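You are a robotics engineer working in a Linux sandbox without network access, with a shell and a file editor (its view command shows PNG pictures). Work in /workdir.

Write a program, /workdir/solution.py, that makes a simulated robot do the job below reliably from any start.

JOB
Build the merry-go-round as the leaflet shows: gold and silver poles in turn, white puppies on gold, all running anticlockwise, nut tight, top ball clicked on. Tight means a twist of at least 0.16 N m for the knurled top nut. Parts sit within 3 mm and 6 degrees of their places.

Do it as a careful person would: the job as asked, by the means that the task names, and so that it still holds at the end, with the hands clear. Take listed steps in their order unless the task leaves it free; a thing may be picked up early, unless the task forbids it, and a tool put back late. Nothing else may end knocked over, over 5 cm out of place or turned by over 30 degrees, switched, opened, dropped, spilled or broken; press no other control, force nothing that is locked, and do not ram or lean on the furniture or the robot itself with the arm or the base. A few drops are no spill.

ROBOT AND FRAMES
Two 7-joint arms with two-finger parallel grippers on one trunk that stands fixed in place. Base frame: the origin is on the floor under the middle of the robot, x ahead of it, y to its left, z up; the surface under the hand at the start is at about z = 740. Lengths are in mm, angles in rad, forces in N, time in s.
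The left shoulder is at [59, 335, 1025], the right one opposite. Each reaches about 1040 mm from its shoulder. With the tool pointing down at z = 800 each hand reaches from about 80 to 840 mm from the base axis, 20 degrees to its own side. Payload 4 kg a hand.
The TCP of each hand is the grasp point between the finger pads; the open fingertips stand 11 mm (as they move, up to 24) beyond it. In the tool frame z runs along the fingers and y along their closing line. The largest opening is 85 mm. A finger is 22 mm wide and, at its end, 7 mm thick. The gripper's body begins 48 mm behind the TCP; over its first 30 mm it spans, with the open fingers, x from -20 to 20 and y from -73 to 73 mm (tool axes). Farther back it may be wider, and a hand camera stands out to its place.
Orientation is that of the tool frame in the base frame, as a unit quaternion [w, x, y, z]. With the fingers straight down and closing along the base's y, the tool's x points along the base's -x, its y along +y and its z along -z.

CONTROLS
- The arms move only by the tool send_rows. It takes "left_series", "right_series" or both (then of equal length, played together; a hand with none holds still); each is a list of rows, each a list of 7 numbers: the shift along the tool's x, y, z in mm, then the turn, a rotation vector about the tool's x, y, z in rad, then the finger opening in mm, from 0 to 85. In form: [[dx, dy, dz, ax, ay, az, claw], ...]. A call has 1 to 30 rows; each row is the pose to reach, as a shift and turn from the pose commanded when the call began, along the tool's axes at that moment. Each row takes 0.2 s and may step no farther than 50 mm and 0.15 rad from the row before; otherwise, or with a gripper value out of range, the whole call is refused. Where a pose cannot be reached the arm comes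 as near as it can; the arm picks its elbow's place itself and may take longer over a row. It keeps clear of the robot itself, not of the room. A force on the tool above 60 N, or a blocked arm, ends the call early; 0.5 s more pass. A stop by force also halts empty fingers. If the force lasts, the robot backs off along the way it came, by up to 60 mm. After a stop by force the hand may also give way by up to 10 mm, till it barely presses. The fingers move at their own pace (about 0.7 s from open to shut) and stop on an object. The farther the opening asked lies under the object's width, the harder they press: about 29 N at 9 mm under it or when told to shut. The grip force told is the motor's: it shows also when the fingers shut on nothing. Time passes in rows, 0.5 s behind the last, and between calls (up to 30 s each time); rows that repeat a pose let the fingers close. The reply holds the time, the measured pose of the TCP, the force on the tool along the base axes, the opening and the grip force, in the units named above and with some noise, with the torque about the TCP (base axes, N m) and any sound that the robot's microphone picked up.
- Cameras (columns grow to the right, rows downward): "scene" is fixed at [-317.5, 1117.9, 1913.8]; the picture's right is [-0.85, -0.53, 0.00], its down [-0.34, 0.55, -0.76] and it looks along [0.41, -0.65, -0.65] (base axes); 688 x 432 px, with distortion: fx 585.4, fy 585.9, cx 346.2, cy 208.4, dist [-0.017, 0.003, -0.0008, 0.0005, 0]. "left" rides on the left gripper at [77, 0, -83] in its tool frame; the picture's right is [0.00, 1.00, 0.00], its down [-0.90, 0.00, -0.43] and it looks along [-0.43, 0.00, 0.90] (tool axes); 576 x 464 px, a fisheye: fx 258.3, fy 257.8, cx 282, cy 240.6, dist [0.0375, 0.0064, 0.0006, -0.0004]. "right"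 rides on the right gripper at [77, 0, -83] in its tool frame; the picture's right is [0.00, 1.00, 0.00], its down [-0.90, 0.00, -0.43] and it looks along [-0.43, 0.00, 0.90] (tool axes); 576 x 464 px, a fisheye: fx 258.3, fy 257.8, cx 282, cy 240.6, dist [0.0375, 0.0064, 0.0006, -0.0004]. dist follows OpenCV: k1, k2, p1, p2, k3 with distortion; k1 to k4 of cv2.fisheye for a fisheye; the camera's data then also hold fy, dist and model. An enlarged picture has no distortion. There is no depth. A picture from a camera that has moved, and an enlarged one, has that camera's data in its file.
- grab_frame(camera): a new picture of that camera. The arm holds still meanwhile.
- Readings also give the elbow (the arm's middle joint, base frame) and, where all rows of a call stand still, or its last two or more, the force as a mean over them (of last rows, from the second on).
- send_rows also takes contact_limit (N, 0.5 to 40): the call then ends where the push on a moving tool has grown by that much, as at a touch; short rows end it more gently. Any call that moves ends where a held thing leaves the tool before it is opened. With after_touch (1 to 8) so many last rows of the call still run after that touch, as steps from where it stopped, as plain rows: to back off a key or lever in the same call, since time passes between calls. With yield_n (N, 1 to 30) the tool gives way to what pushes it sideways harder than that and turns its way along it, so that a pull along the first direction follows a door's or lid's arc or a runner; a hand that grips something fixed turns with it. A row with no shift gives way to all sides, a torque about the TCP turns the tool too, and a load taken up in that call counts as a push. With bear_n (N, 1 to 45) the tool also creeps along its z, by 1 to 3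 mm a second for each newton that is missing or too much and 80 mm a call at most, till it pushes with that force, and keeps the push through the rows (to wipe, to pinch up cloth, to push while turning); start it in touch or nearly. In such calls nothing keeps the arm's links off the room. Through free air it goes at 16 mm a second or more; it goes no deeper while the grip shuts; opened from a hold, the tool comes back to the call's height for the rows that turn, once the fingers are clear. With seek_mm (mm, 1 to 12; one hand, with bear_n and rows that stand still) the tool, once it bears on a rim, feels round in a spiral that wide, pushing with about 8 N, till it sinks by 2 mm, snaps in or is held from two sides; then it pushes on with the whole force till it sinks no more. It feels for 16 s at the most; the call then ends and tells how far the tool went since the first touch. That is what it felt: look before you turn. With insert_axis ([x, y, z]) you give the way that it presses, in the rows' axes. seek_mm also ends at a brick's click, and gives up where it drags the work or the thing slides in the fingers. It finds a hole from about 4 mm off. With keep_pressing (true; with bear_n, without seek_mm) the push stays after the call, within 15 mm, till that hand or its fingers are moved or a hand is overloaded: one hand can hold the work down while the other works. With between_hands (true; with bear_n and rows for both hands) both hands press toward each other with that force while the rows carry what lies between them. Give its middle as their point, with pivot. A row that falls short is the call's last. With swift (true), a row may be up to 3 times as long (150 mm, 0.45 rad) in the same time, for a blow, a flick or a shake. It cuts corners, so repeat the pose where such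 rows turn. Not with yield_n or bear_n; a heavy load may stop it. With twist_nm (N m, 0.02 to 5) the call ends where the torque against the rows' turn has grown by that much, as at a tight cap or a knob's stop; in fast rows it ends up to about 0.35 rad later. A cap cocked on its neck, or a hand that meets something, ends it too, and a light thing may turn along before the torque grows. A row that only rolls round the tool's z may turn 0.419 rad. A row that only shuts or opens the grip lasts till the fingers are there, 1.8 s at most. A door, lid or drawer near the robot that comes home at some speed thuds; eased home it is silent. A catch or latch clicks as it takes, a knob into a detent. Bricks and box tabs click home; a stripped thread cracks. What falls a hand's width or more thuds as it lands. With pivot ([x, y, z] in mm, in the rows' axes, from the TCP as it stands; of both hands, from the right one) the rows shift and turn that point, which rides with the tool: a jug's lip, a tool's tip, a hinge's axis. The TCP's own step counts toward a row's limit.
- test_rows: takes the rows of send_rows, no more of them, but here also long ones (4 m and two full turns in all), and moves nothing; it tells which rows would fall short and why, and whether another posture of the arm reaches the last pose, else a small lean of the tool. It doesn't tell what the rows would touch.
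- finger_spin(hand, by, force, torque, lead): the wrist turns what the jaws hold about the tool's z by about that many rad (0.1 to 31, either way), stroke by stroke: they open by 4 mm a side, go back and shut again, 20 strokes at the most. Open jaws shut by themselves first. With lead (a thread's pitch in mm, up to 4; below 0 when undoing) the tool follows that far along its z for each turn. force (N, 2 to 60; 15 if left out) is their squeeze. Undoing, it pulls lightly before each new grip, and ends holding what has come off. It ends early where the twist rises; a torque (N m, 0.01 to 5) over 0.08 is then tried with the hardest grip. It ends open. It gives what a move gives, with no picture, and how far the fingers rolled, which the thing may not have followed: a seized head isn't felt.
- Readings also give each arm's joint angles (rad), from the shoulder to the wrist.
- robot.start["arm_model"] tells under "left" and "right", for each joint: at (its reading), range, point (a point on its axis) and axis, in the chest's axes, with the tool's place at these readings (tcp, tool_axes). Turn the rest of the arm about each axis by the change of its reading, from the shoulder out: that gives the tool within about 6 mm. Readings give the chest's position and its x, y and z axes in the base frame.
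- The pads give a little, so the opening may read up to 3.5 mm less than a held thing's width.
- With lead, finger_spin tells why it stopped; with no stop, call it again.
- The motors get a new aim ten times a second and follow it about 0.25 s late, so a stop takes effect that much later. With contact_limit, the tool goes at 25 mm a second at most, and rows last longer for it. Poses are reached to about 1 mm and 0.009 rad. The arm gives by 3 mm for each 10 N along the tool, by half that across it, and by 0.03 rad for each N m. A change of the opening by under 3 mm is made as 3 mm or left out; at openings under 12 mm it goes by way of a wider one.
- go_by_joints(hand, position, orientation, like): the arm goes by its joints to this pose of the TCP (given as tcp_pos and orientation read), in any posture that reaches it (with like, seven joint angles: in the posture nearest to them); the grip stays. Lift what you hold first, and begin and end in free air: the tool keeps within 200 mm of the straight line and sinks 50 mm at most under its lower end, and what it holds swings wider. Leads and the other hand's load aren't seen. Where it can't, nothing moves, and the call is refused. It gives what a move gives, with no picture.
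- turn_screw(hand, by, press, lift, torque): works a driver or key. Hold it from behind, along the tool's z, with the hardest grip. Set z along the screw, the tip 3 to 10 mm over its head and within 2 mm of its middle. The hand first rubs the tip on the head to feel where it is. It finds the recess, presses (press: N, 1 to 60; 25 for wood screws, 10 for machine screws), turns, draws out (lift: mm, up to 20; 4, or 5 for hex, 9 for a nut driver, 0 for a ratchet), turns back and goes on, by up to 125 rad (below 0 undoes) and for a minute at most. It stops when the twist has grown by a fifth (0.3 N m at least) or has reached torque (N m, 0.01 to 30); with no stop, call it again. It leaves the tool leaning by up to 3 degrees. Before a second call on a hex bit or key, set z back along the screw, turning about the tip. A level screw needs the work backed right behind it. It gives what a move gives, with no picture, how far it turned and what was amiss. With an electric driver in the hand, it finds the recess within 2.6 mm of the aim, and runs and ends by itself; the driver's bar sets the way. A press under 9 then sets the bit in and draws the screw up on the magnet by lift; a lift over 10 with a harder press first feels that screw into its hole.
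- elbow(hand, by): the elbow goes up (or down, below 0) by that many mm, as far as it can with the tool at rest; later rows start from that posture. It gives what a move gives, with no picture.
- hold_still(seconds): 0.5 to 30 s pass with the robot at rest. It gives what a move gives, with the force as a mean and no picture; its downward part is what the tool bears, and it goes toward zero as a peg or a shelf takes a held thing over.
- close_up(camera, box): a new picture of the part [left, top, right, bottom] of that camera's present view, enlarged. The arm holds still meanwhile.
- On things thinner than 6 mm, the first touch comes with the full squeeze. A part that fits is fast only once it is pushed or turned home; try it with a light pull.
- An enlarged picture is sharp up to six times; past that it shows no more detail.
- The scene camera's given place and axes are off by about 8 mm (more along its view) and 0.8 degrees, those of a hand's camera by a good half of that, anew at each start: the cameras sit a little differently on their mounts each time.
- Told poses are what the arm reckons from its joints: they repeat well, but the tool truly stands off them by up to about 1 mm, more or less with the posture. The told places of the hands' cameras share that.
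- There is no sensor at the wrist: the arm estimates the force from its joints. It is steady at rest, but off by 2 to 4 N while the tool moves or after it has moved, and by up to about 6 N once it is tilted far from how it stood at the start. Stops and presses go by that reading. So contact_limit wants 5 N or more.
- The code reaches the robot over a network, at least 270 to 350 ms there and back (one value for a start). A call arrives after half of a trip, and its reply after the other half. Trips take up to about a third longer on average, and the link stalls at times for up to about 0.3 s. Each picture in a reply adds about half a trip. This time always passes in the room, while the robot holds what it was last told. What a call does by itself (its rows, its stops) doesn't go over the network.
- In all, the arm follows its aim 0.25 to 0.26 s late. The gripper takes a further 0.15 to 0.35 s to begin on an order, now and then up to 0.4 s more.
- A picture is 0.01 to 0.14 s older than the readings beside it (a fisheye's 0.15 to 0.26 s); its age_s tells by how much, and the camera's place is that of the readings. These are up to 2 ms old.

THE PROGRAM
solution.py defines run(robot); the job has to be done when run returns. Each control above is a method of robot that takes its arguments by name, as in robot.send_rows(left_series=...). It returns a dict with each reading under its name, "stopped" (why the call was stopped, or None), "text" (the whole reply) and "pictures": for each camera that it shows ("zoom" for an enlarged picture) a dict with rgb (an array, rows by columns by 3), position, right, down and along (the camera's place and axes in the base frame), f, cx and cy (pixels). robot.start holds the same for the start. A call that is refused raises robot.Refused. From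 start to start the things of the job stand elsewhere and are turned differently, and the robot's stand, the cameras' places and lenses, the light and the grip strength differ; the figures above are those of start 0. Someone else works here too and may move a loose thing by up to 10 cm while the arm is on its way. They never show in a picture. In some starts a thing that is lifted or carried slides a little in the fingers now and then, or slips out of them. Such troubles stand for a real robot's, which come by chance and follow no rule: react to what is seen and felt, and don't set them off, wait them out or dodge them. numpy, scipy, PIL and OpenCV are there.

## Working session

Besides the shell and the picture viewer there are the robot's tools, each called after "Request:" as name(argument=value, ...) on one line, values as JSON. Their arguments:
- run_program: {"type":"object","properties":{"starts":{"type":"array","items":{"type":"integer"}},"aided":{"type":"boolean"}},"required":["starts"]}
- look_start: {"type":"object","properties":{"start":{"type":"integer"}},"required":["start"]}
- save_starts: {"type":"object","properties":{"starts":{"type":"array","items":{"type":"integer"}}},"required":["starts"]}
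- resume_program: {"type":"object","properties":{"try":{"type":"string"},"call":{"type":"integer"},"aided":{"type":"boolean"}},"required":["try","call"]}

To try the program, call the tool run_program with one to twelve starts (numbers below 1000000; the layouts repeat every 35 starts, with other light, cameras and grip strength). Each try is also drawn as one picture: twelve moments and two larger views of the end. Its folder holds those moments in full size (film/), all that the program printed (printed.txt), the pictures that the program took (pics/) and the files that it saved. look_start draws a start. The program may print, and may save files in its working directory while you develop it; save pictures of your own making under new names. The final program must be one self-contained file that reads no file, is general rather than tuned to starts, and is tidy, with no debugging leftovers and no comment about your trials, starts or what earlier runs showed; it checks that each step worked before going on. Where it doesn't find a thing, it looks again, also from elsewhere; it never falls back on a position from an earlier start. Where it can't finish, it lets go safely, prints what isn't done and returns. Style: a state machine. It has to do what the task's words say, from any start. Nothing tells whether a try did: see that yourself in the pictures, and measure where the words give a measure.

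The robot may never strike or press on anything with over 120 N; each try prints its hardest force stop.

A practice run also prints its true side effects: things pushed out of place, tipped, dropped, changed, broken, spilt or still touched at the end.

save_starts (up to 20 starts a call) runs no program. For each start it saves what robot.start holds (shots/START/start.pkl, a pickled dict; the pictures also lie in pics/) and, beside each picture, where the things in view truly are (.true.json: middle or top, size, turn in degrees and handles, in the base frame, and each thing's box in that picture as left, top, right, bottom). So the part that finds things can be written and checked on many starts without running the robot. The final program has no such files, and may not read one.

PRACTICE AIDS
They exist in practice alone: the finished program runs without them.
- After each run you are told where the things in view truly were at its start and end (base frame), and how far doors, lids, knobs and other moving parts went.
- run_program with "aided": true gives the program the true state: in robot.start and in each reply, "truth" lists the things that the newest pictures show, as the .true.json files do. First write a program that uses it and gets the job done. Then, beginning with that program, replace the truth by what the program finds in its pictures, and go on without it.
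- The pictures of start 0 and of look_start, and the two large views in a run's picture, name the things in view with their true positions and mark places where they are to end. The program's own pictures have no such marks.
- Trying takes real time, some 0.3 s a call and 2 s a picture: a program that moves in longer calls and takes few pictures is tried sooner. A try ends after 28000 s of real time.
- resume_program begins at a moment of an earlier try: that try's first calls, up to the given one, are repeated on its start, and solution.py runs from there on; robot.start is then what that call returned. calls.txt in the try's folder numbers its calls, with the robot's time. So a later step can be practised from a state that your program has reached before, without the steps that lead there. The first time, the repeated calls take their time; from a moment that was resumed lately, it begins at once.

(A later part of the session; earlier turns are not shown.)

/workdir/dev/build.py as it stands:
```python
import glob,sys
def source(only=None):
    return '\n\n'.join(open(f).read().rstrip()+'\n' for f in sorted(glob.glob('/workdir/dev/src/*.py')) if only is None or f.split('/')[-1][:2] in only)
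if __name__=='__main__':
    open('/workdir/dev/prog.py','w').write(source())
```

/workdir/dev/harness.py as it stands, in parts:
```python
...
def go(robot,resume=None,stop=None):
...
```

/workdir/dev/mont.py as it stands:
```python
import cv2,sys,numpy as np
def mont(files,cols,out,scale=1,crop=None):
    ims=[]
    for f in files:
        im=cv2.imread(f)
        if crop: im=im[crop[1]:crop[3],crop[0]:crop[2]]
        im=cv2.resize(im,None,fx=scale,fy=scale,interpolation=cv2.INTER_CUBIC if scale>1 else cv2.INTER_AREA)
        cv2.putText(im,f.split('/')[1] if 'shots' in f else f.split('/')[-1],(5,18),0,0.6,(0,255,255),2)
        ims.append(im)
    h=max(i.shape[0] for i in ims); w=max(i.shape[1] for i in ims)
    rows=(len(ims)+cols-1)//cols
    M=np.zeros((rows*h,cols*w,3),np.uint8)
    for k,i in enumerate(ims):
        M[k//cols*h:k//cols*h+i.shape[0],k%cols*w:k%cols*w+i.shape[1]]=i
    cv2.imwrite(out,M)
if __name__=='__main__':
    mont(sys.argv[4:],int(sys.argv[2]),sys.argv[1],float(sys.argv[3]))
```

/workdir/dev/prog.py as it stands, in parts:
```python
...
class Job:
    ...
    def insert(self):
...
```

```bash
cd /workdir/dev/src; cat 70_job.py
```

```text
# ---------------------------------------------------------------- the job

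Step = namedtuple('Step', 'part carrier seat entry')
PATIENCE = 9
LOOKOUTS = [(np.pi, 0.35, [(520, 390), (520, 130), (270, 130), (270, 390)]),
            (2.2, 0.2, [(560, 270), (420, 520), (400, 270), (420, 0), (220, 260)]),
            (4.1, 0.2, [(540, 450), (540, 60), (330, -30), (330, 230), (260, 480)])]


class Job:
    """The state machine. Each state is a method that returns the next state.

    survey -> calibrate -> take_stock, and then for each step of the leaflet
    choose -> aim -> inspect -> grasp -> insert -> release, screw or click -> check; at last finish.
    A state that gets stuck leads to recover -> search, and in the end to give_up.
    """

    def __init__(self, robot):
        self.robot, self.scene = robot, Scene()
        self.scene.hands = self.hands = [Hand(robot, side, self.scene) for side in ('left', 'right')]
        self.leaflet, self.pole_tray, self.puppy_tray, self.base, self.turntable, self.canopy, self.ring = self.large = [
            Thing(kind) for kind in (LEAFLET, POLE_TRAY, PUPPY_TRAY, BASE, TURNTABLE, CANOPY, RING)]
        drum, spacer, ball, nut, bead = self.small = [Thing(kind) for kind in (DRUM, SPACER, BALL, NUT, BEAD)]
        self.poles = [Thing(kind) for kind in (GOLD_POLE, SILVER_POLE) * 3]
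        self.puppies = [Thing(kind) for kind in (WHITE_PUPPY, BROWN_PUPPY) * 3]
        self.scene.things = self.large + self.small + self.poles + self.puppies
        height, stack = 24.0, []
        for part in (self.ring, self.turntable, drum, spacer, self.canopy, bead, nut, ball):
            stack.append(Step(part, self.base, pose(height * Z), ROD_TOP - height))
            height += {RING: 9, TURNTABLE: 27, DRUM: 44, SPACER: 33, CANOPY: 47.7, BEAD: 16, NUT: 8, BALL: 0}[part.kind]
        poles = [Step(pole, self.turntable, socket, 14) for pole, socket in zip(self.poles, SOCKETS)]
        puppies = [Step(puppy, pole, pose((collar - 7) * Z, turn(Z, np.pi / 2)), 96 - collar)
                   for puppy, pole, collar in zip(self.puppies, self.poles, (46, 26) * 3)]
        self.steps = stack[:4] + poles + puppies[::2] + puppies[1::2] + stack[4:]
        self.hand, self.uncalibrated, self.views = self.hands[0], list(self.hands), []
        self.pick, self.place, self.origin, self.setbacks, self.rounds = None, None, None, 0, 0

    @property
    def step(self):
        return self.steps[0]

    @property
    def part(self):
        return self.step.part

    @property
    def seat(self):
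        return self.step.carrier.T @ self.step.seat if self.step.carrier else self.step.seat

    @property
    def demand(self):
        """The quality that a fit must have; it is eased as long as a step keeps failing."""
        return max(FAIR, GOOD - 0.05 * self.setbacks)

    def run(self):
        state = self.survey
        while state:
            state = self.enter(state)

    def enter(self, state):
        try:
            return state()
        except (Stuck, self.robot.Refused) as trouble:
            print(f'{state.__name__}: {trouble}')
            if state in (self.give_up, self.finish):
                return None
            self.setbacks += 1
            return self.recover if self.setbacks < PATIENCE else self.give_up

    # -- helpers

    def park(self, hand):
        if hand.arm.side * hand.T[1, 3] < 380 or hand.T[2, 3] < 980:
            x, z, R = (450, 1000, hand.T[:3, :3]) if hand.load else (300, 1085, tool_axes(0))
            poses = [pose([x, hand.arm.side * 460, z], turn(Z, yaw) @ R) for yaw in np.arange(24) * np.pi / 12]
            postures = [hand.arm.posture([T], hand.angles) for T in poses]
            hand.travel(poses[np.argmin([np.abs(angles - hand.angles).max() + 0.3 * effort for angles, effort in postures])])

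    def use(self, hand):
        """Makes this the working hand, with the other one out of its way."""
        self.park(self.hands[hand is self.hands[0]])
        self.hand = hand

    def look_round(self):
        """Pictures of the table from high above, taken by the empty hands, each time from other places."""
        yaw, tilt, places = LOOKOUTS[self.rounds % len(LOOKOUTS)]
        self.rounds, self.views = self.rounds + 1, []
        free = [hand for hand in self.hands if not hand.load]
        for hand in free:
            self.use(hand)
            for x, y in places + [(480, -90), (300, -110)] * (len(free) == 1):
                T = pose([x, hand.arm.side * y, 1085], tool_axes(yaw, tilt))
                if np.isfinite(hand.arm.posture([T])[1]) and hand.room(T) > SWING_ROOM:
                    hand.travel(T)
                    self.views.append(hand.survey())

    def two_views(self, shape, T, focus, radius, tool, but):
        """Close pictures from two sides, taken with the tool turned as it will work if that can be."""
        hand = self.hand
        yaw = heading(tool[:3, 1]) - np.pi / 2
        swings = np.roll([0, 0.8, -0.8, 1.6, -1.6, 2.4, -2.4, np.pi], -(self.setbacks // 2))
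        others = [turn(Z, swing) @ tool[:3, :3] if hand.load else tool_axes(yaw + swing, tilt) for swing in swings for tilt in (0, -0.4)]
        for R in [tool[:3, :3]] * (self.setbacks < 2) + others:
            poses = plan_views(hand, shape, T, focus, radius, R, but)
            if poses:
                views = []
                for at in poses:
                    hand.travel(at, [tool] if np.isfinite(hand.arm.posture([at, tool])[1]) else [])
                    views.append(hand.look(carry(T, focus), radius))
                return views
        raise Stuck('there is no clear view')

    @staticmethod
    def missed(thing):
        thing.misses.append(thing.middle)
        return Stuck(f'the {thing.kind.name} is not where it was')

    # -- getting to know the table

    def survey(self):
        for hand in self.hands:
            hand.glide(raised(hand.T, 1085), settle=0)
        self.look_round()
        self.scene.table = table_outline(self.views)
        for thing in self.large:
            level = TABLE if thing in self.large[:4] else None
            side = {self.pole_tray: -1, self.puppy_tray: 1}.get(thing, 0)
            found = [T for likeness, T in sightings(self.views, thing, self.scene, level) if likeness > 0.1 and side * T[1, 3] >= 0]
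            if found:
                thing.put(found[0])
        for thing in self.large:
            if thing.T is None:
                raise Stuck(f'the {thing.kind.name} is not to be seen')
        return self.calibrate

    def calibrate(self):
        hand = self.uncalibrated[-1]
        self.use(hand)
        thing = max((self.ring, self.turntable), key=lambda thing: hand.arm.side * thing.T[1, 3])
        point, poses = thing.middle, []
        sights = itertools.cycle([(0.3, 300, -0.35, -0.1), (-0.25, 330, 0.35, -0.5), (0.0, 390, 0, 0.1), (0.45, 310, 0.3, 0.0)])
        for yaw in np.arange(8) * np.pi / 4 + 0.3 * self.setbacks:
            for tilt, *sight in itertools.islice(sights, 4):
                T = viewpoint(point, tool_axes(yaw, tilt), *sight)
                angles, effort = hand.arm.posture([T])
                if effort < 2.5 and T[2, 3] > 900 and hand.room(T) > 29:
                    poses.append((angles[6], T))
                    break
        views = []
        for _, T in sorted(poses, key=lambda entry: entry[0]):
            hand.travel(T)
            views.append(hand.look(point, thing.shape.radius + 16))
        T, quality = calibrate(views, thing.shape, thing.T, self.scene.solids([thing]))
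        if quality < FAIR:
            hand.lens = LENS
            raise Stuck(f'the {hand.side} camera could not be calibrated')
        thing.put(T)
        self.uncalibrated.pop()
        return self.calibrate if self.uncalibrated else self.take_stock

    def take_stock(self):
        for thing in self.large[:-1]:
            near = best_views(self.views, thing.middle, 5)
            thing.put(fit(near, thing.shape, thing.T, [5, 5, 2, 0.002, 0.002, 0.05], self.scene.solids([thing]), 8).T)
        for tray, holders, parts in ((self.pole_tray, POLE_HOLDERS, self.poles), (self.puppy_tray, CRADLES, self.puppies)):
            for part, holder in zip(parts, holders):
                part.put(tray.T @ holder, tray)
        self.sort_by_colour()
        for thing in self.small:
            thing.put(whereabouts(self.views, thing, self.scene))
        self.setbacks = 0
        return self.choose

    def sort_by_colour(self):
        """Tells gold from silver and white from brown among the parts that wait on their trays."""
        for tray, parts in ((self.pole_tray, self.poles), (self.puppy_tray, self.puppies)):
            waiting = [part for part in parts[::2] + parts[1::2] if part.carrier is tray]
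            seen = [(best_views(self.views, part.middle, 3), part.T) for part in waiting]
            if all(views for views, _ in seen):
                seen.sort(key=lambda entry: -scan(entry[0], parts[0].shape, [entry[1]], 3, 1, self.scene.solids(parts))[0])
                for part, (_, T) in zip(waiting, seen):
                    part.shift_to(T)

    # -- one step of the leaflet

    def plan(self, hands, step):
        def placing(hand, style, grip):
            seat = step.carrier.T @ step.seat if step.carrier else step.seat
            place = plan_place(hand, step.part, style.width, grip, seat, step.entry)
            return place.cost if place else np.inf
        return plan_pick(hands, step.part, placing)

    def detour(self):
        """A step that sets the part down where it can be taken anew in the way that its seat needs."""
        part = self.part
        origin, carrier = part.T, part.carrier
        rests = [rest for rest in part.kind.rests if (rest[2, 2] > 0.9) != (part in self.poles)]
        for place in itertools.islice(self.scene.spare_places([part]), 6):
            for rest in rests[::max(1, len(rests) // 4)]:
                aside = Step(part, None, shifted(rest, place - [*carry(rest, part.shape.middle)[:2], 0]), 0.0)
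                part.put(aside.seat)
                onward = self.plan(self.hands, self.step)
                part.put(origin, carrier)
                if onward and self.plan(self.hands, aside):
                    return aside
        raise Stuck(f'the {part.kind.name} cannot be gripped')

    def choose(self):
        if not self.steps:
            return self.finish
        if not self.step.carrier:
            self.steps.pop(0)
        if self.part.T is None:
            raise Stuck(f'the {self.part.kind.name} is not to be seen')
        self.pick = self.plan(self.hands, self.step)
        if not self.pick:
            self.steps.insert(0, self.detour())
            self.pick = self.plan(self.hands, self.step)
        return self.aim

    def inspect(self):
        part = self.part
        views = self.two_views(part.shape, part.T, part.shape.middle, part.shape.radius + 10, self.pick.tool, [part])
        T, quality = measured(views, part, self.scene)
        if quality < self.demand:
            raise self.missed(part)
        part.shift_to(T)
        part.misses.clear()
        if self.step.carrier and self.is_seated(T):
            return self.done
        self.pick = self.plan([self.hand], self.step)
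        if not self.pick:
            self.setbacks += 1
            return self.choose if self.setbacks < PATIENCE else self.give_up
        return self.grasp

    def grasp(self):
        hand, part, (_, style, flip, _, tool, opening, _) = self.hand, self.part, self.pick
        hand.claw = opening
        hand.travel(shifted(tool, Z * approach_height(part)), [tool])
        view = hand.look(part.middle, min(part.shape.radius + 8, 70))
        if fit([view], part.shape, part.T, [0.3, 0.3, 0.3, 0.002, 0.002, 0.005], self.scene.solids([part]), 1.2).quality < 0.4:
            raise self.missed(part)
        if hand.glide(shifted(tool, 4 * Z), 12, 0, contact_limit=8) or hand.glide(tool, 2, 2, contact_limit=8):
            raise Stuck('the fingers met something')
        hand.set_claw(0)
        if not -4.5 < hand.width - style.width < 2.5:
            raise Stuck(f'the fingers closed to {hand.width} mm on the {part.kind.name}')
        error = inverse(hand.T) @ tool
        hand.grip = pose(error[:3, 3] * [1, 0, 1], turn(Y, rotvec(error[:3, :3])[1])) @ inverse(tool) @ part.T @ flip
        hand.load, hand.held_width = part, hand.width
        self.origin = part.T, part.carrier
        part.put(None)
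        hand.rise(40, 10)
        return self.insert

    def check_grip(self):
        """Measures how the part lies in the fingers, and gives the picture that shows it."""
        hand, part, style = self.hand, self.part, self.pick.style
        middle = part.shape.middle if part.shape.radius < 60 else style.point
        view = hand.look(carry(hand.T @ hand.grip, middle) - 6 * Z, min(part.shape.radius + 10, 60))
        view.screens = view.screens[:1]
        T, quality = in_fingers(view, part.shape, hand.grip, style.point, self.scene.solids())
        if quality < 0.35:
            raise Stuck(f'the {part.kind.name} is not seen in the fingers')
        hand.grip = inverse(view.tool) @ T
        view.screens = hand.bodies(view.tool)
        return view

    def aim(self):
        self.use(self.pick.hand)
        hand, step, carrier = self.hand, self.step, self.step.carrier
        grip = hand.grip if hand.load else self.pick.grip
        place = plan_place(hand, self.part, self.pick.style.width, grip, self.seat, step.entry)
        tool = shifted(place.seat @ inverse(grip), Z * (step.entry + HOVER)) if place else hand.T
        if carrier is self.base:
            self.measure_rod(self.two_views(ROD_TIP, carrier.T, (ROD_TOP - 10) * Z, 26, tool, [carrier]))
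        elif carrier is self.turntable:
            self.measure_turntable(self.two_views(carrier.shape, carrier.T, step.seat[:3, 3] + 10 * Z, 35, tool, [carrier]))
        elif carrier:
            self.measure_pole(self.two_views(carrier.shape, carrier.T, 50 * Z, 62, tool, [carrier]), carrier)
        return self.insert if hand.load else self.inspect

    def measure_rod(self, views):
        T, quality = located(views, ROD_TIP, [self.base.T], 5, [2, 2, 2, 0.001, 0.001, 0.001], self.scene.solids([self.base]))
        if quality < self.demand:
            raise self.missed(self.base)
        self.base.put(T)
        self.base.misses.clear()

    def measure_turntable(self, views):
        table = self.turntable
        starts = [table.T @ pose(R=turn(Z, angle)) for angle in sorted(np.radians(np.arange(-28, 29, 2)), key=abs)]
        T, quality = located(views, table.shape, starts, 2, [1.5, 1.5, 1.5, 0.01, 0.01, 0.05], self.scene.solids([table]))
        if quality < self.demand - 0.1:
            raise self.missed(table)
        table.shift_to(T)
        table.misses.clear()

    def socket(self, pole):
        return self.turntable.T @ SOCKETS[self.poles.index(pole)]

    def measure_pole(self, views, pole):
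        self.measure_turntable(views)
        T, quality = located(views, pole.shape, leanings(self.socket(pole)), 0, [0.4, 0.4, 0.7, 0.04, 0.04, 0.003],
                             self.scene.solids([pole]), pivot=5 * Z)
        if quality < self.demand:
            raise Stuck(f'the {pole.kind.name} does not stand in its socket')
        pole.shift_to(T)

    def tool_at(self, height):
        """The tool pose that holds the part at this height over its seat."""
        return self.place.seat @ pose(height * Z) @ inverse(self.hand.grip) if self.step.carrier else shifted(
            self.place.seat @ inverse(self.hand.grip), height * Z)

    def lower(self, height, step, limit):
        """Lowers the part to this height over its seat, or till it is blocked; tells how high it is then."""
        hand, goal = self.hand, self.tool_at(height)
        while True:
            before = hand.T[2, 3]
            if not hand.glide(goal, step, 2, contact_limit=limit) or before - hand.T[2, 3] < 1.5:
                return height + hand.T[2, 3] - goal[2, 3]

    def insert(self):
        hand, (part, carrier, _, entry) = self.hand, self.step
        self.place = plan_place(hand, part, self.pick.style.width, hand.grip, self.seat, entry)
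        if not self.place:
            return self.set_down
        hand.travel(self.tool_at(entry + HOVER), [self.tool_at(0)])
        view = self.check_grip()
        if carrier:
            target = ROD_TIP if carrier is self.base else carrier.shape
            if 0 < fit([view], target, carrier.T, [1, 1, 1, 0.005, 0.005, 0.01], self.scene.solids([carrier])).quality < 0.35:
                raise self.missed(carrier)
        if not hand.reaches([self.tool_at(entry), self.tool_at(0)]):
            raise Stuck('the arm cannot go down to the seat')
        hand.glide(self.tool_at(entry + 2.5), 3)
        if part.kind in (NUT, BALL) and carrier:
            return self.screw if part.kind is NUT else self.click
        if self.lower(max(entry - 6, 0.7), 1.5, 6) > max(entry - 4.5, 4):
            raise Stuck(f'the {part.kind.name} does not go on')
        if carrier in self.poles:
            carrier.shift_to(self.socket(carrier))
            self.place = self.place._replace(seat=self.seat)
        if self.lower(0.3, 6, 9) > 8:
            raise Stuck(f'the {part.kind.name} sticks')
        return self.release

    def screw(self):
        raise Stuck('not written')

    def click(self):
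        raise Stuck('not written')

    def release(self):
        hand, step = self.hand, self.step
        hand.unload()
        hand.set_claw(self.place.opening)
        step.part.put(self.place.seat, step.carrier)
        hand.glide(shifted(hand.T, Z * max(step.entry + HOVER, 35)), 20)
        return self.check if step.carrier else self.choose

    def is_seated(self, T):
        """Whether the part is in its seat when it has this pose."""
        kind, seat = self.part.kind, self.seat
        off = carry(T, kind.shape.middle) - carry(seat, kind.shape.middle)
        errors = [inverse(seat @ spin) @ T @ flip for spin in kind.seatings for flip in kind.flips]
        return (np.linalg.norm(off[:2]) < 7 and abs(off[2]) < 2.5
                and any(error[2, 2] > np.cos(0.11) and error[0, 0] > np.cos(0.2) for error in errors))

    def sits(self, views):
        """Whether the pictures show the part in its seat, or leaning with its pole."""
        part, starts, play, pivot = self.part, [self.part.T], 0.01, None
        for pole in {part, part.carrier} & set(self.poles):
            offset = inverse(self.socket(pole)) @ part.T
            starts, play, pivot = [T @ offset for T in leanings(self.socket(pole))], 0.04, carry(inverse(offset), 5 * Z)
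        T, quality = located(views, part.shape, starts, 0, [0.6, 0.6, 5, play, play, 0.05], self.scene.solids([part]), pivot=pivot)
        return quality > self.demand - 0.1 and self.is_seated(T)

    def check(self):
        hand, part = self.hand, self.part
        radius = part.shape.radius + 8
        seated = (self.sits([hand.look(part.middle, radius)])
                  or self.sits(self.two_views(part.shape, part.T, part.shape.middle, radius, hand.T, [part])))
        part.put(part.T)
        if not seated:
            raise Stuck(f'the {part.kind.name} is not in its place')
        if part is self.ring:
            self.measure_rod([hand.look(carry(self.base.T, (ROD_TOP - 10) * Z), 26)])
        return self.done

    def done(self):
        self.part.put(self.part.T, self.step.carrier)
        self.steps.pop(0)
        self.setbacks = 0
        return self.choose

    def finish(self):
        for hand in self.hands:
            self.park(hand)

    # -- trouble

    def recover(self):
        hand, part = self.hand, self.part
        if not hand.load and hand.claw == 0:
            hand.open_by(8)
        if hand.room(hand.T) < 9:
            hand.rise(20, 10)
        if self.uncalibrated:
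            return self.survey
        if hand.load:
            return self.aim if self.setbacks % 2 and not (self.base.misses or self.turntable.misses) else self.search
        if hand.lost:
            hand.lost = False
            for T, carrier in (self.origin, (self.seat, None)):
                if np.linalg.norm((part.middle - carry(T, part.shape.middle))[:2]) < 12:
                    part.put(T, carrier)
                    return self.choose
            part.put(resting(part.kind, self.scene, part.middle)[0])
        return self.search

    def search(self):
        """Looks over the table for whatever is no longer where it was."""
        scene = self.scene
        self.look_round()
        self.find_base()
        for thing in scene.things:
            if thing.rides_on(self.base) or any(thing is hand.load for hand in self.hands):
                continue
            T = whereabouts(self.views, thing, scene, TABLE if thing in self.large[:3] else None)
            if thing.T is None or not np.allclose(T, thing.T):
                thing.put(T)
        self.sort_by_colour()
        return self.aim if self.pick and self.pick.hand.load else self.choose

    def find_base(self):
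        """Finds the base by the topmost wide part that it carries."""
        face = [thing for thing in (self.base, self.turntable, self.canopy) if thing.rides_on(self.base)][-1]
        T = whereabouts(self.views, face, self.scene, face.T[2, 3])
        if not np.allclose(T, face.T):
            swing = wrap(heading(T[:3, 0]) - heading(face.T[:3, 0]), np.pi / 3) * (face is self.turntable)
            self.base.put(pose([*T[:2, 3], self.base.T[2, 3]], turn(Z, swing) @ self.base.T[:3, :3]))

    def set_down(self):
        """Puts a part that cannot be built in as it is held on a free place of the table."""
        hand, part = self.hand, self.part
        held = hand.T @ hand.grip
        rest = max(part.kind.rests, key=lambda rest: rest[2, :3] @ held[2, :3] + 0.01 * np.trace(rest[:3, :3].T @ held[:3, :3]))
        for place in itertools.islice(self.scene.spare_places([]), 8):
            seat = shifted(rest, place - [*carry(rest, part.shape.middle)[:2], 0])
            self.place = plan_place(hand, part, self.pick.style.width, hand.grip, seat, 0.0)
            if self.place:
                self.steps[:not self.step.carrier] = [Step(part, None, seat, 0.0)]
                self.setbacks += 1
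                return self.insert
        raise Stuck(f'there is no room for the {part.kind.name}')

    def give_up(self):
        print('Not built in:', ', '.join(step.part.kind.name for step in self.steps if step.carrier))
        for hand in self.hands:
            if hand.load:
                hand.glide(shifted(hand.T, Z * (TABLE - hand.T[2, 3])), 6, 0, contact_limit=7)
                hand.unload()
                hand.open_by(10)
                hand.rise(60, 15)
        return self.finish


def run(robot):
    Job(robot).run()
```

```bash
cd /workdir/dev && python3 build.py && cat > /workdir/solution.py <<'EOF'
import sys; sys.path.insert(0,'/workdir/dev')
import harness
def run(robot): harness.go(robot,resume='/workdir/runs/016_start7/ck_428.pkl',stop=lambda job,state: len(job.steps)<=2 or job.setbacks>3)
EOF
cat sl.py; cat dv.py; ls /workdir/runs; ls /workdir/runs/016_start7
```

```text
"""short log: one line per step"""
import sys,re
for f in sys.argv[1:]:
    print('=====',f); line=''
    for l in open(f+'/log.txt'):
        l=l.rstrip()
        m=re.match(r'\[(\d+) t=(\d+) real=(\d+)\] (\w+) ?(.*)',l)
        if m:
            if m[4] in('choose','survey'): print(line); line=f'[{m[1]} {m[2]}s] {m[5]}:'
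            elif m[4] in('recover','search','set_down','give_up','screw','click'): line+=f' <{m[4]}@{m[1]}>'
            continue
        m=re.match(r'\s+(\w+)#(\d+) q=([\d.]+) at \[.*?\] d=\[(.*?)\] rot=\[(.*?)\] lean=(.*)',l)
        if m:
            d=[float(x) for x in m[4].split()]; n=sum(x*x for x in d)**.5
            line+=f' {m[1][0]}{m[2]}:{m[3][1:] if m[3][0]=="0" else "1"}'+(f'/{n:.1f}' if n>0.9 else ''); continue
        m=re.match(r'\s+pick (\w+) tilt (\S+) yaw (\S+) open (\S+)',l)
        if m: line+=f' ({m[1][0].upper()} t{m[2]} y{m[3]})'; continue
        m=re.match(r'\s+call (\d+) (\w+) stopped=(.*)',l)
        if m:
            t=m[3]; k='touch' if 'changed by as much' in t else 'LOST' if 'left the tool' in t else t[:150]
            z=re.search(r'p=\[.*?, .*?, (.*?)\]',t); line+=f' {{{m[1]} {k} z{z[1] if z else ""}}}'; continue
        if 'REFUSED' in l: line+=' REF'; continue
        line+='\n    '+l.strip()[:420]+'\n   '
    print(line)
from prog import *
import pickle,time,sys
class FakeHand:
    def __init__(s,side,green): s.side=side; s.green=green; s.lens=LENS; s.load=None
    def bodies(s,T): return [(gripper(s.opening),T)]
def load(f):
    d=pickle.load(open(f,'rb')); H={s:FakeHand(s,g) for s,g in d['green'].items()}; V=[]
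    for e in d['log']:
        h=H[e['hand']]; h.T=e['tool']; h.opening=e['opening']; v=View(e['pic'],h); v.tag=e['tag']; V.append(v)
    return V,H,d
def plane(v,o,a,b,ra,rb,res,step=5,img=None):
    us=np.arange(ra[0],ra[1],res); ws=np.arange(rb[1],rb[0],-res)
    P=np.array(o,float)+us[None,:,None]*np.array(a,float)+ws[:,None,None]*np.array(b,float)
    im=v.sample(v.picture['rgb'] if img is None else img,P)[...,::-1].copy(); ov=im.copy()
    for u in range(int(np.ceil(ra[0]/step))*step,int(ra[1]),step):
        x=int(round((u-ra[0])/res)); cv2.line(ov,(x,0),(x,len(ws)),(255,0,0),1)
        if u%(2*step)==0: [cv2.putText(i,str(u),(x+2,12),0,0.4,(255,0,0),1) for i in (im,ov)]
    for w in range(int(np.ceil(rb[0]/step))*step,int(rb[1]),step):
        y=int(round((rb[1]-w)/res)); cv2.line(ov,(0,y),(len(us),y),(255,0,0),1)
        if w%(2*step)==0: [cv2.putText(i,str(w),(2,y-2),0,0.4,(255,0,0),1) for i in (im,ov)]
    return cv2.addWeighted(im,0.7,ov,0.3,0)
def tile(ims,cols,out='/workdir/dev/m1.png',width=None):
    rows=[]
    for k in range(0,len(ims),cols):
        r=ims[k:k+cols]; h=max(i.shape[0] for i in r); rows.append(np.hstack([np.pad(i,((0,h-i.shape[0]),(0,3),(0,0))) for i in r]))
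    w=max(r.shape[1] for r in rows); M=np.vstack([np.pad(r,((0,3),(0,w-r.shape[1]),(0,0))) for r in rows])
    if width: M=cv2.resize(M,None,fx=width/w,fy=width/w,interpolation=cv2.INTER_AREA)
    cv2.imwrite(out,M)
def draw(v,items,scale=1,solids=(),text=None):
    im=cv2.resize(v.picture['rgb'][...,::-1].copy(),None,fx=scale,fy=scale,interpolation=cv2.INTER_CUBIC)
    for shape,T in items:
        P=v.contour(shape,T,list(solids),400)[0]
        for u in pixels(v.picture,v.local(carry(T,P))): cv2.circle(im,tuple(np.round(((u+0.5)*scale-0.5)*8).astype(int).tolist()),6,(255,0,255),-1,cv2.LINE_AA,3)
    if text: cv2.putText(im,text,(5,22),0,0.7,(0,0,0),4); cv2.putText(im,text,(5,22),0,0.7,(0,255,255),2)
    return im
def classes(v):
    pal={RED:(0,0,255),TEAL:(255,200,0),GOLD:(0,230,255),WHITE:(255,255,255),BROWN:(0,60,140),WOOD:(120,160,200),GREEN:(0,90,0)}
    im=np.zeros(v.picture['rgb'].shape,np.float32)
    for c in (GREEN,WOOD,BROWN,WHITE,TEAL,RED,GOLD): a=v.colours[c][...,None]; im=im*(1-a)+a*np.array(pal[c],np.float32)
    return im.astype(np.uint8)
def truth(d,n): return [np.array(t['centre']) for t in d['truth'] if n in t['name']]
def fitparams(name,make,x0,views,names,solids=(),Ls=(8,5,3,2,1.5,1,1),h=0.5):
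    x=np.array(x0,float); hs=np.ones(len(x))*h
    def resid(x,M):
        sh,T=make(x); r=[]
        for v,Q,n,w,P0 in M:
            P,m,s=sh.contour(carry(inverse(T),v.eye),3000); P=carry(T,P); m=m@T[:3,:3].T
            D=np.linalg.norm(P0[:,None]-P[None],axis=2)+15*(1-n@m.T); j=D.argmin(1)
            r.append(((Q-P[j])*m[j]).sum(1))
        return np.concatenate(r)
    for Lr in Ls:
        sh,T=make(x); M=[]
        for v in views:
            P,n,_=v.contour(sh,T,list(solids),200)
            if len(P)<15: continue
            P=carry(T,P); n=n@T[:3,:3].T; d,w=v.edges(P,n,Lr); M.append((v,P+d[:,None]*n,n,w,P))
        w0=np.concatenate([m[3] for m in M]); r=resid(x,M)
        J=np.stack([np.clip((resid(x-e*hs,M)-resid(x+e*hs,M))/(2*h),-8,8) for e in np.eye(len(x))],1); dx=np.zeros(len(x))
        for it in range(6):
            w=w0/(1+((r-J@dx)/(0.3+Lr/2*0.7**it))**2); dx=np.linalg.solve(J.T@(J*w[:,None])+0.1*np.eye(len(x)),J.T@(w*r))
        x+=dx
    print(name,dict(zip(names.split(),x.round(1).tolist())),'res',np.median(abs(r)).round(2))
    return x
def cal_truth(views,items):
    hand=views[0].hand
    for scale in narrowing(8,0.7):
        rows,gaps,ws=[],[],[]
        for v in views:
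            for shape,T in items:
                P,n,_=v.contour(shape,T,[],200)
                if len(P)<40: continue
                P=carry(T,P); n=n@T[:3,:3].T; g,w=v.edges(P,n,scale); C=(v.tool@hand.lens)[:3,:3]
                rows.append(np.c_[-n@C,-np.cross(P-v.eye,n)@C]); gaps.append(g); ws.append(w)
        x=robust_step(np.vstack(rows),np.concatenate(gaps),np.concatenate(ws),2*scale,np.array([.01]*3+[100]*3),0)
        hand.lens=hand.lens@pose(x[:3],turn(x[3:],1))
    e=inverse(LENS)@hand.lens; return e[:3,3].round(1),np.degrees(rotvec(e[:3,:3])).round(2)
def cal_all(V,H,d):
    b=truth(d,'base')[0]; t=truth(d,'turntable')[0]; r=truth(d,'ring')[0]
    items=[(lathe([(0,6),(92,6),(92,15.6),(85,15.6),(85,24),(4,24),(4,214),(0,214)],spacing=3),pose([b[0],b[1],740])),
      (lathe([(4.45,0),(86,0),(86,6),(15,6),(15,27),(4.45,27)],spacing=3),pose([t[0],t[1],758])),(tube(4.45,18,0,9),pose([r[0],r[1],758]))]
    return [cal_truth([v for v in V if v.hand.side==s],items) for s in H]
def loadfit(f):
    d=pickle.load(open(f,'rb')); V=[]
    for e in d['views']:
        h=FakeHand('x',e['green']); h.lens=e['lens']; h.T=e['tool']; h.opening=round(min(85,e['width'])); V.append(View(e['pic'],h))
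    return V,d
003_start1
004_start1
005_start5
005_start7
006_start7
007_start7
008_start0
008_start14
008_start16
008_start27
009_start0
009_start7
010_start7
011_start7
012_start7
013_start7
014_start7
015_start7
016_start7
calls.txt
ck_314.pkl
ck_346.pkl
ck_377.pkl
ck_428.pkl
ck_460.pkl
ck_484.pkl
film
film.png
fits
log.txt
pics
pre_394.pkl
pre_428.pkl
pre_460.pkl
printed.txt
solution.py
stuck_392.pkl
views_428.pkl
views_460.pkl
views_484.pkl
```

Request:
resume_program(try="016_start7", call=428, aided=true)

```text
start 7: the program ran to its end; ended at 1406 s after 242 calls; force stops 0; side effects: none; picture: runs/017_start7/film.png
truly, at the start (base frame, mm): round red base middle [596.0, 51.0, 847.0], turned -168.0 degrees; white bearing ring middle [419.0, -204.0, 762.0], turned -90.0 degrees; teal turntable middle [593.0, 310.0, 772.0], turned -90.0 degrees; gold pole middle [473.0, -95.0, 806.0], turned -90.0 degrees; white wooden puppy middle [467.0, 387.0, 777.0], turned -90.0 degrees; silver pole middle [473.0, -133.0, 806.0], turned -90.0 degrees; brown wooden puppy middle [467.0, 309.0, 777.0], turned -90.0 degrees; gold pole middle [473.0, -209.0, 806.0], turned -90.0 degrees; white wooden puppy middle [467.0, 231.0, 777.0], turned -90.0 degrees; silver pole middle [473.0, -171.0, 806.0], turned -90.0 degrees; brown wooden puppy middle [415.0, 387.0, 777.0], turned -90.0 degrees; gold pole middle [473.0, -247.0, 806.0], turned -90.0 degrees; white wooden puppy middle [415.0, 309.0, 777.0], turned -90.0 degrees; silver pole middle [473.0, -285.0, 806.0], turned -90.0 degrees; brown wooden puppy middle [415.0, 231.0, 777.0], turned -90.0 degrees; striped drum middle [419.0, -102.0, 780.0], turned -90.0 degrees
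truly, at the end (base frame, mm): round red base middle [596.0, 51.0, 847.0], turned -168.0 degrees; teal turntable middle [596.0, 51.0, 786.0], turned -165.0 degrees; gold pole middle [534.0, 35.0, 827.0], turned -75.0 degrees; white wooden puppy middle [641.0, 6.0, 836.0], turned 45.0 degrees; silver pole middle [579.0, -10.0, 827.0], turned 75.0 degrees; brown wooden puppy middle [445.0, 308.0, 768.0], turned -90.0 degrees; gold pole middle [613.0, 113.0, 827.0], turned -14.0 degrees; white wooden puppy middle [442.0, 233.0, 767.0], turned -97.0 degrees; silver pole middle [553.0, 94.0, 827.0], turned -45.0 degrees; brown wooden puppy middle [410.0, 387.0, 777.0], turned -89.0 degrees; gold pole middle [641.0, 5.0, 827.0], turned -45.0 degrees; white wooden puppy middle [612.0, 113.0, 836.0], turned 166.0 degrees; silver pole middle [658.0, 67.0, 827.0], turned -75.0 degrees; brown wooden puppy middle [364.0, 227.0, 754.0], turned -84.0 degrees; striped drum middle [596.0, 51.0, 822.0], turned -73.0 degrees; yellow column middle [596.0, 51.0, 860.0], turned 53.0 degrees
inspect: the silver pole is not where it was
inspect: the white puppy is not where it was
choose: the white puppy cannot be gripped
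choose: the white puppy cannot be gripped
left 8 t 1405.4 real 640
```

```bash
cd /workdir; python3 dev/sl.py runs/017_start7
```

```text
===== runs/017_start7

[428 0s] silver pole: m1:.47/56.8
    !! inspect: the silver pole is not where it was
    <recover@434> <search@434>
    moved: [('silver pole', [718, -67, 745], [722, -41, 745], 92)]
   
[468 870s] silver pole:
    truth leans [('g', -165, 0), ('g', 76, 0), ('s', 136, 4), ('g', -42, 4), ('s', 16, 0)] table -165.0 0
    m2:.93/2.1 (R t36 y-106) f3:1 h4:.97
[491 951s] silver pole:
    truth leans [('g', -165, 0), ('g', 76, 0), ('s', 136, 4), ('g', -42, 4), ('s', 16, 0)] table -165.0 0
    l5:.91/1.3 m6:.97 (R t2 y180) f7:.96 h8:.94 f9:.90/1.2 l10:.99/2.2
[525 1051s] white puppy:
    truth leans [('g', -165, 0), ('s', -105, 0), ('g', 76, 0), ('s', 136, 4), ('g', -41, 4), ('s', 16, 0)] table -164.0 0
    l11:.88/1.3 l12:.94 m13:.94/2.4 (L t28 y-90) f14:.92 h15:.83 f16:.89 l17:.91/1.4
[560 1134s] white puppy:
    truth leans [('g', -165, 0), ('s', -105, 0), ('g', 76, 0), ('s', 136, 4), ('g', -44, 0), ('s', 16, 0)] table -164.0 0
    l18:.96 l19:.97 m20:.75/3.3 (L t16 y-87) f21:.62 h22:.88/3.7 f23:.00 l24:.91/1.0
[592 1205s] white puppy:
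    truth leans [('g', -166, 0), ('s', -106, 1), ('g', 75, 0), ('s', 135, 4), ('g', -46, 0), ('s', 14, 0)] table -165.0 0
    l25:.85 l26:.98 m27:.45/16.8
    !! inspect: the white puppy is not where it was
    <recover@605> <search@605>
    moved: [('brown puppy', [416, 232, 777], [361, 230, 746], 90), ('white puppy', [468, 232, 777], [441, 236, 764], 90), ('brown puppy', [468, 310, 777], [443, 310, 764], 90)]
   
[635 1283s] white puppy:
    truth leans [('g', -166, 0), ('s', -106, 1), ('g', 75, 0), ('s', 135, 4), ('g', -46, 0), ('s', 14, 0)] table -165.0 0
    m28:.83/4.2
[643 1329s] white puppy:
    truth leans [('g', -166, 0), ('s', -106, 1), ('g', 75, 0), ('s', 135, 4), ('g', -46, 0), ('s', 14, 0)] table -165.0 0
   
    !! choose: the white puppy cannot be gripped
    <recover@643> <search@643>
    moved: []
   
[670 1405s] white puppy:
    truth leans [('g', -166, 0), ('s', -106, 1), ('g', 75, 0), ('s', 135, 4), ('g', -46, 0), ('s', 14, 0)] table -165.0 0
   
    !! choose: the white puppy cannot be gripped
   
```

View /workdir/runs/017_start7/film.png

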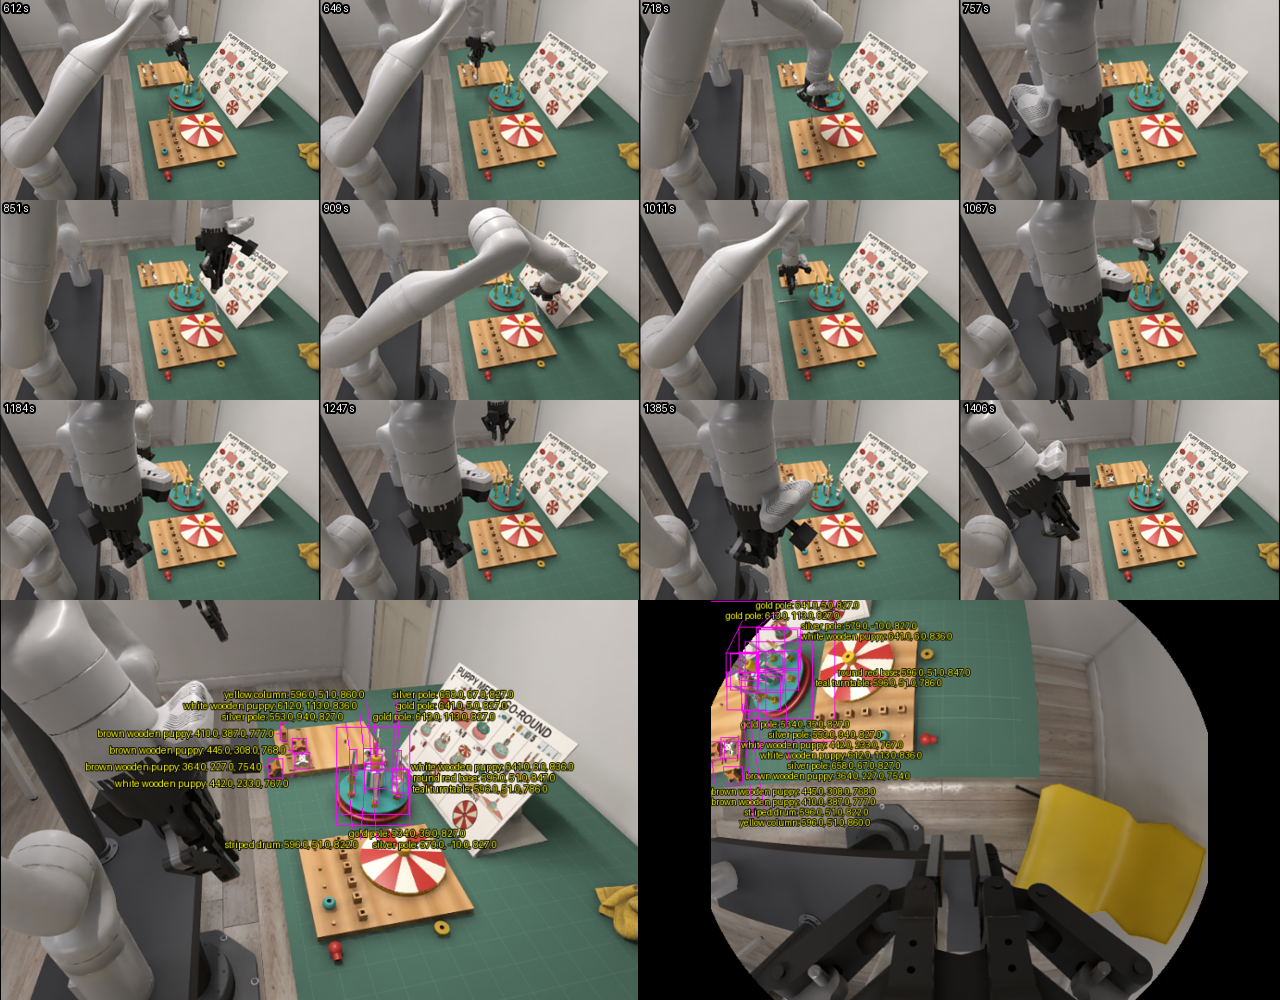

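```bash
cd /workdir/runs/017_start7; ls fits | head -80 | tr '\n' ' '; python3 ../../dev/mont.py /workdir/dev/m1.png 2 0.55 fits/013_*.jpg fits/020_*.jpg fits/027_*.jpg fits/028_*.jpg; python3 ../../dev/mont.py /workdir/dev/m2.png 4 0.55 fits/014_*.jpg fits/015_*.jpg fits/016_*.jpg fits/017_*.jpg fits/021_*.jpg fits/022_*.jpg fits/023_*.jpg fits/024_*.jpg; grep -v truth log.txt | sed -n '30,90p' | cut -c1-200
```

```text
001.pkl 001_inspect.jpg 002.pkl 002_inspect.jpg 003.pkl 003_grasp.jpg 004.pkl 004_insert.jpg 005.pkl 005_aim.jpg 006.pkl 006_inspect.jpg 007.pkl 007_grasp.jpg 008.pkl 008_insert.jpg 009.pkl 009_insert.jpg 010.pkl 010_check.jpg 011.pkl 011_aim.jpg 012.pkl 012_aim.jpg 013.pkl 013_inspect.jpg 014.pkl 014_grasp.jpg 015.pkl 015_insert.jpg 016.pkl 016_insert.jpg 017.pkl 017_check.jpg 018.pkl 018_aim.jpg 019.pkl 019_aim.jpg 020.pkl 020_inspect.jpg 021.pkl 021_grasp.jpg 022.pkl 022_insert.jpg 023.pkl 023_insert.jpg 024.pkl 024_check.jpg 025.pkl 025_aim.jpg 026.pkl 026_aim.jpg 027.pkl 027_inspect.jpg 028.pkl 028_inspect.jpg [522 t=1047 real=218] release silver pole
[524 t=1051 real=224] check silver pole
   loc#10 q=0.99 at [579.2  -9.7 785.3] d=[ 0.5 -0.   2.1] rot=[0.5 0.1 0.4] lean=0.9
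[525 t=1051 real=226] done silver pole
[525 t=1051 real=226] choose white puppy
[525 t=1051 real=227] aim white puppy
   loc#11 q=0.88 at [595.8  52.  786.2] d=[ 1.3 -0.3  0.1] rot=[-0.2  0.2 -0. ] lean=0.2
   loc#12 q=0.94 at [641.7   7.3 784. ] d=[ 0.2 -0.   0.6] rot=[-2.8  2.5  0. ] lean=3.7
[535 t=1074 real=244] inspect white puppy
   meas#13 q=0.94 at [467.  386.7 779. ] d=[-1.  -1.4  1.7] rot=[-0.  0. -0.] lean=0.0
[542 t=1093 real=263] grasp white puppy
   pick left tilt 28 yaw -90 open 26 cost 3.53
   fit#14 q=0.92 at [466.9 386.7 779. ] d=[-0. -0.  0.] rot=[-0. -0. -0.] lean=0.0
[549 t=1110 real=275] insert white puppy
   held#15 q=0.83 at [646.1  12.7 897.7] d=[-0.2  0.2  0.1] rot=[-0.2  0.1  0. ] lean=3.9
   fit#16 q=0.89 at [643.7   9.5 827.1] d=[-0.1  0.2  0.1] rot=[-0. -0. -0.] lean=3.7
[557 t=1130 real=312] release white puppy
[559 t=1134 real=318] check white puppy
   loc#17 q=0.91 at [641.7   7.2 784.9] d=[ 0.1 -0.1  1.4] rot=[ 0.2 -0.2  0.1] lean=0.4
[560 t=1134 real=320] done white puppy
[560 t=1134 real=320] choose white puppy
[560 t=1134 real=321] aim white puppy
   loc#18 q=0.96 at [595.9  52.  786. ] d=[ 0.1 -0.1 -0.2] rot=[-0.1  0.   0.2] lean=0.2
   loc#19 q=0.97 at [611.6 114.1 784. ] d=[0.1 0.1 0.3] rot=[-0.2 -0.1 -0. ] lean=0.1
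[567 t=1146 real=333] inspect white puppy
   meas#20 q=0.75 at [413.9 307.4 777.4] d=[-2.1 -2.6  0.1] rot=[-5.6  0.2  3.4] lean=5.6
[573 t=1166 real=346] grasp white puppy
   pick left tilt 16 yaw -87 open 26 cost 3.45
   fit#21 q=0.62 at [414.  307.5 777.4] d=[ 0.1  0.1 -0. ] rot=[-0.  0.  0.] lean=5.6
[581 t=1184 real=361] insert white puppy
   held#22 q=0.88 at [611.3 113.7 893.9] d=[ 0.2 -0.2 -3.7] rot=[-0.5 -2.2  0. ] lean=2.2
   fit#23 q=0.00 at [611.6 114.1 827. ] d=[0. 0. 0.] rot=[0. 0. 0.] lean=0.1
[589 t=1201 real=394] release white puppy
[591 t=1205 real=399] check white puppy
   loc#24 q=0.91 at [611.6 113.9 784.6] d=[ 0.1 -0.1  1. ] rot=[ 0.4  0.8 -0.2] lean=1.1
[592 t=1205 real=401] done white puppy
[592 t=1205 real=401] choose white puppy
[592 t=1205 real=403] aim white puppy
   loc#25 q=0.85 at [595.8  51.6 786.1] d=[-0.1 -0.4  0.1] rot=[-0.  -0.1 -1. ] lean=0.1
   loc#26 q=0.98 at [533.8  35.1 784.1] d=[-0.1 -0.1  0.4] rot=[ 0.1 -0.1  0. ] lean=0.2
[599 t=1221 real=416] inspect white puppy
   meas#27 q=0.45 at [454.  241.4 776.3] d=[-13.9   9.4  -1. ] rot=[ -0.  -0. 150.] lean=0.0
  !! inspect: the white puppy is not where it was
[605 t=1230 real=428] recover white puppy
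[605 t=1230 real=428] search white puppy
    moved: [('brown puppy', [416, 232, 777], [361, 230, 746], 90), ('white puppy', [468, 232, 777], [441, 236, 764], 90), ('brown puppy', [468, 310, 777], [443, 310, 764], 90)]
[635 t=1283 real=501] choose white puppy
[635 t=1283 real=506] aim white puppy
[635 t=1283 real=506] inspect white puppy
   meas#28 q=0.83 at [440.1 232.7 766.7] d=[-0.8 -3.1  2.7] rot=[ 0.9 -8.1 -6.7] lean=98.0
[643 t=1329 real=529] choose white puppy
  !! choose: the white puppy cannot be gripped
[643 t=1329 real=563] recover white puppy
[643 t=1329 real=563] search white puppy
    moved: []
[670 t=1405 real=604] choose white puppy
  !! choose: the white puppy cannot be gripped
```

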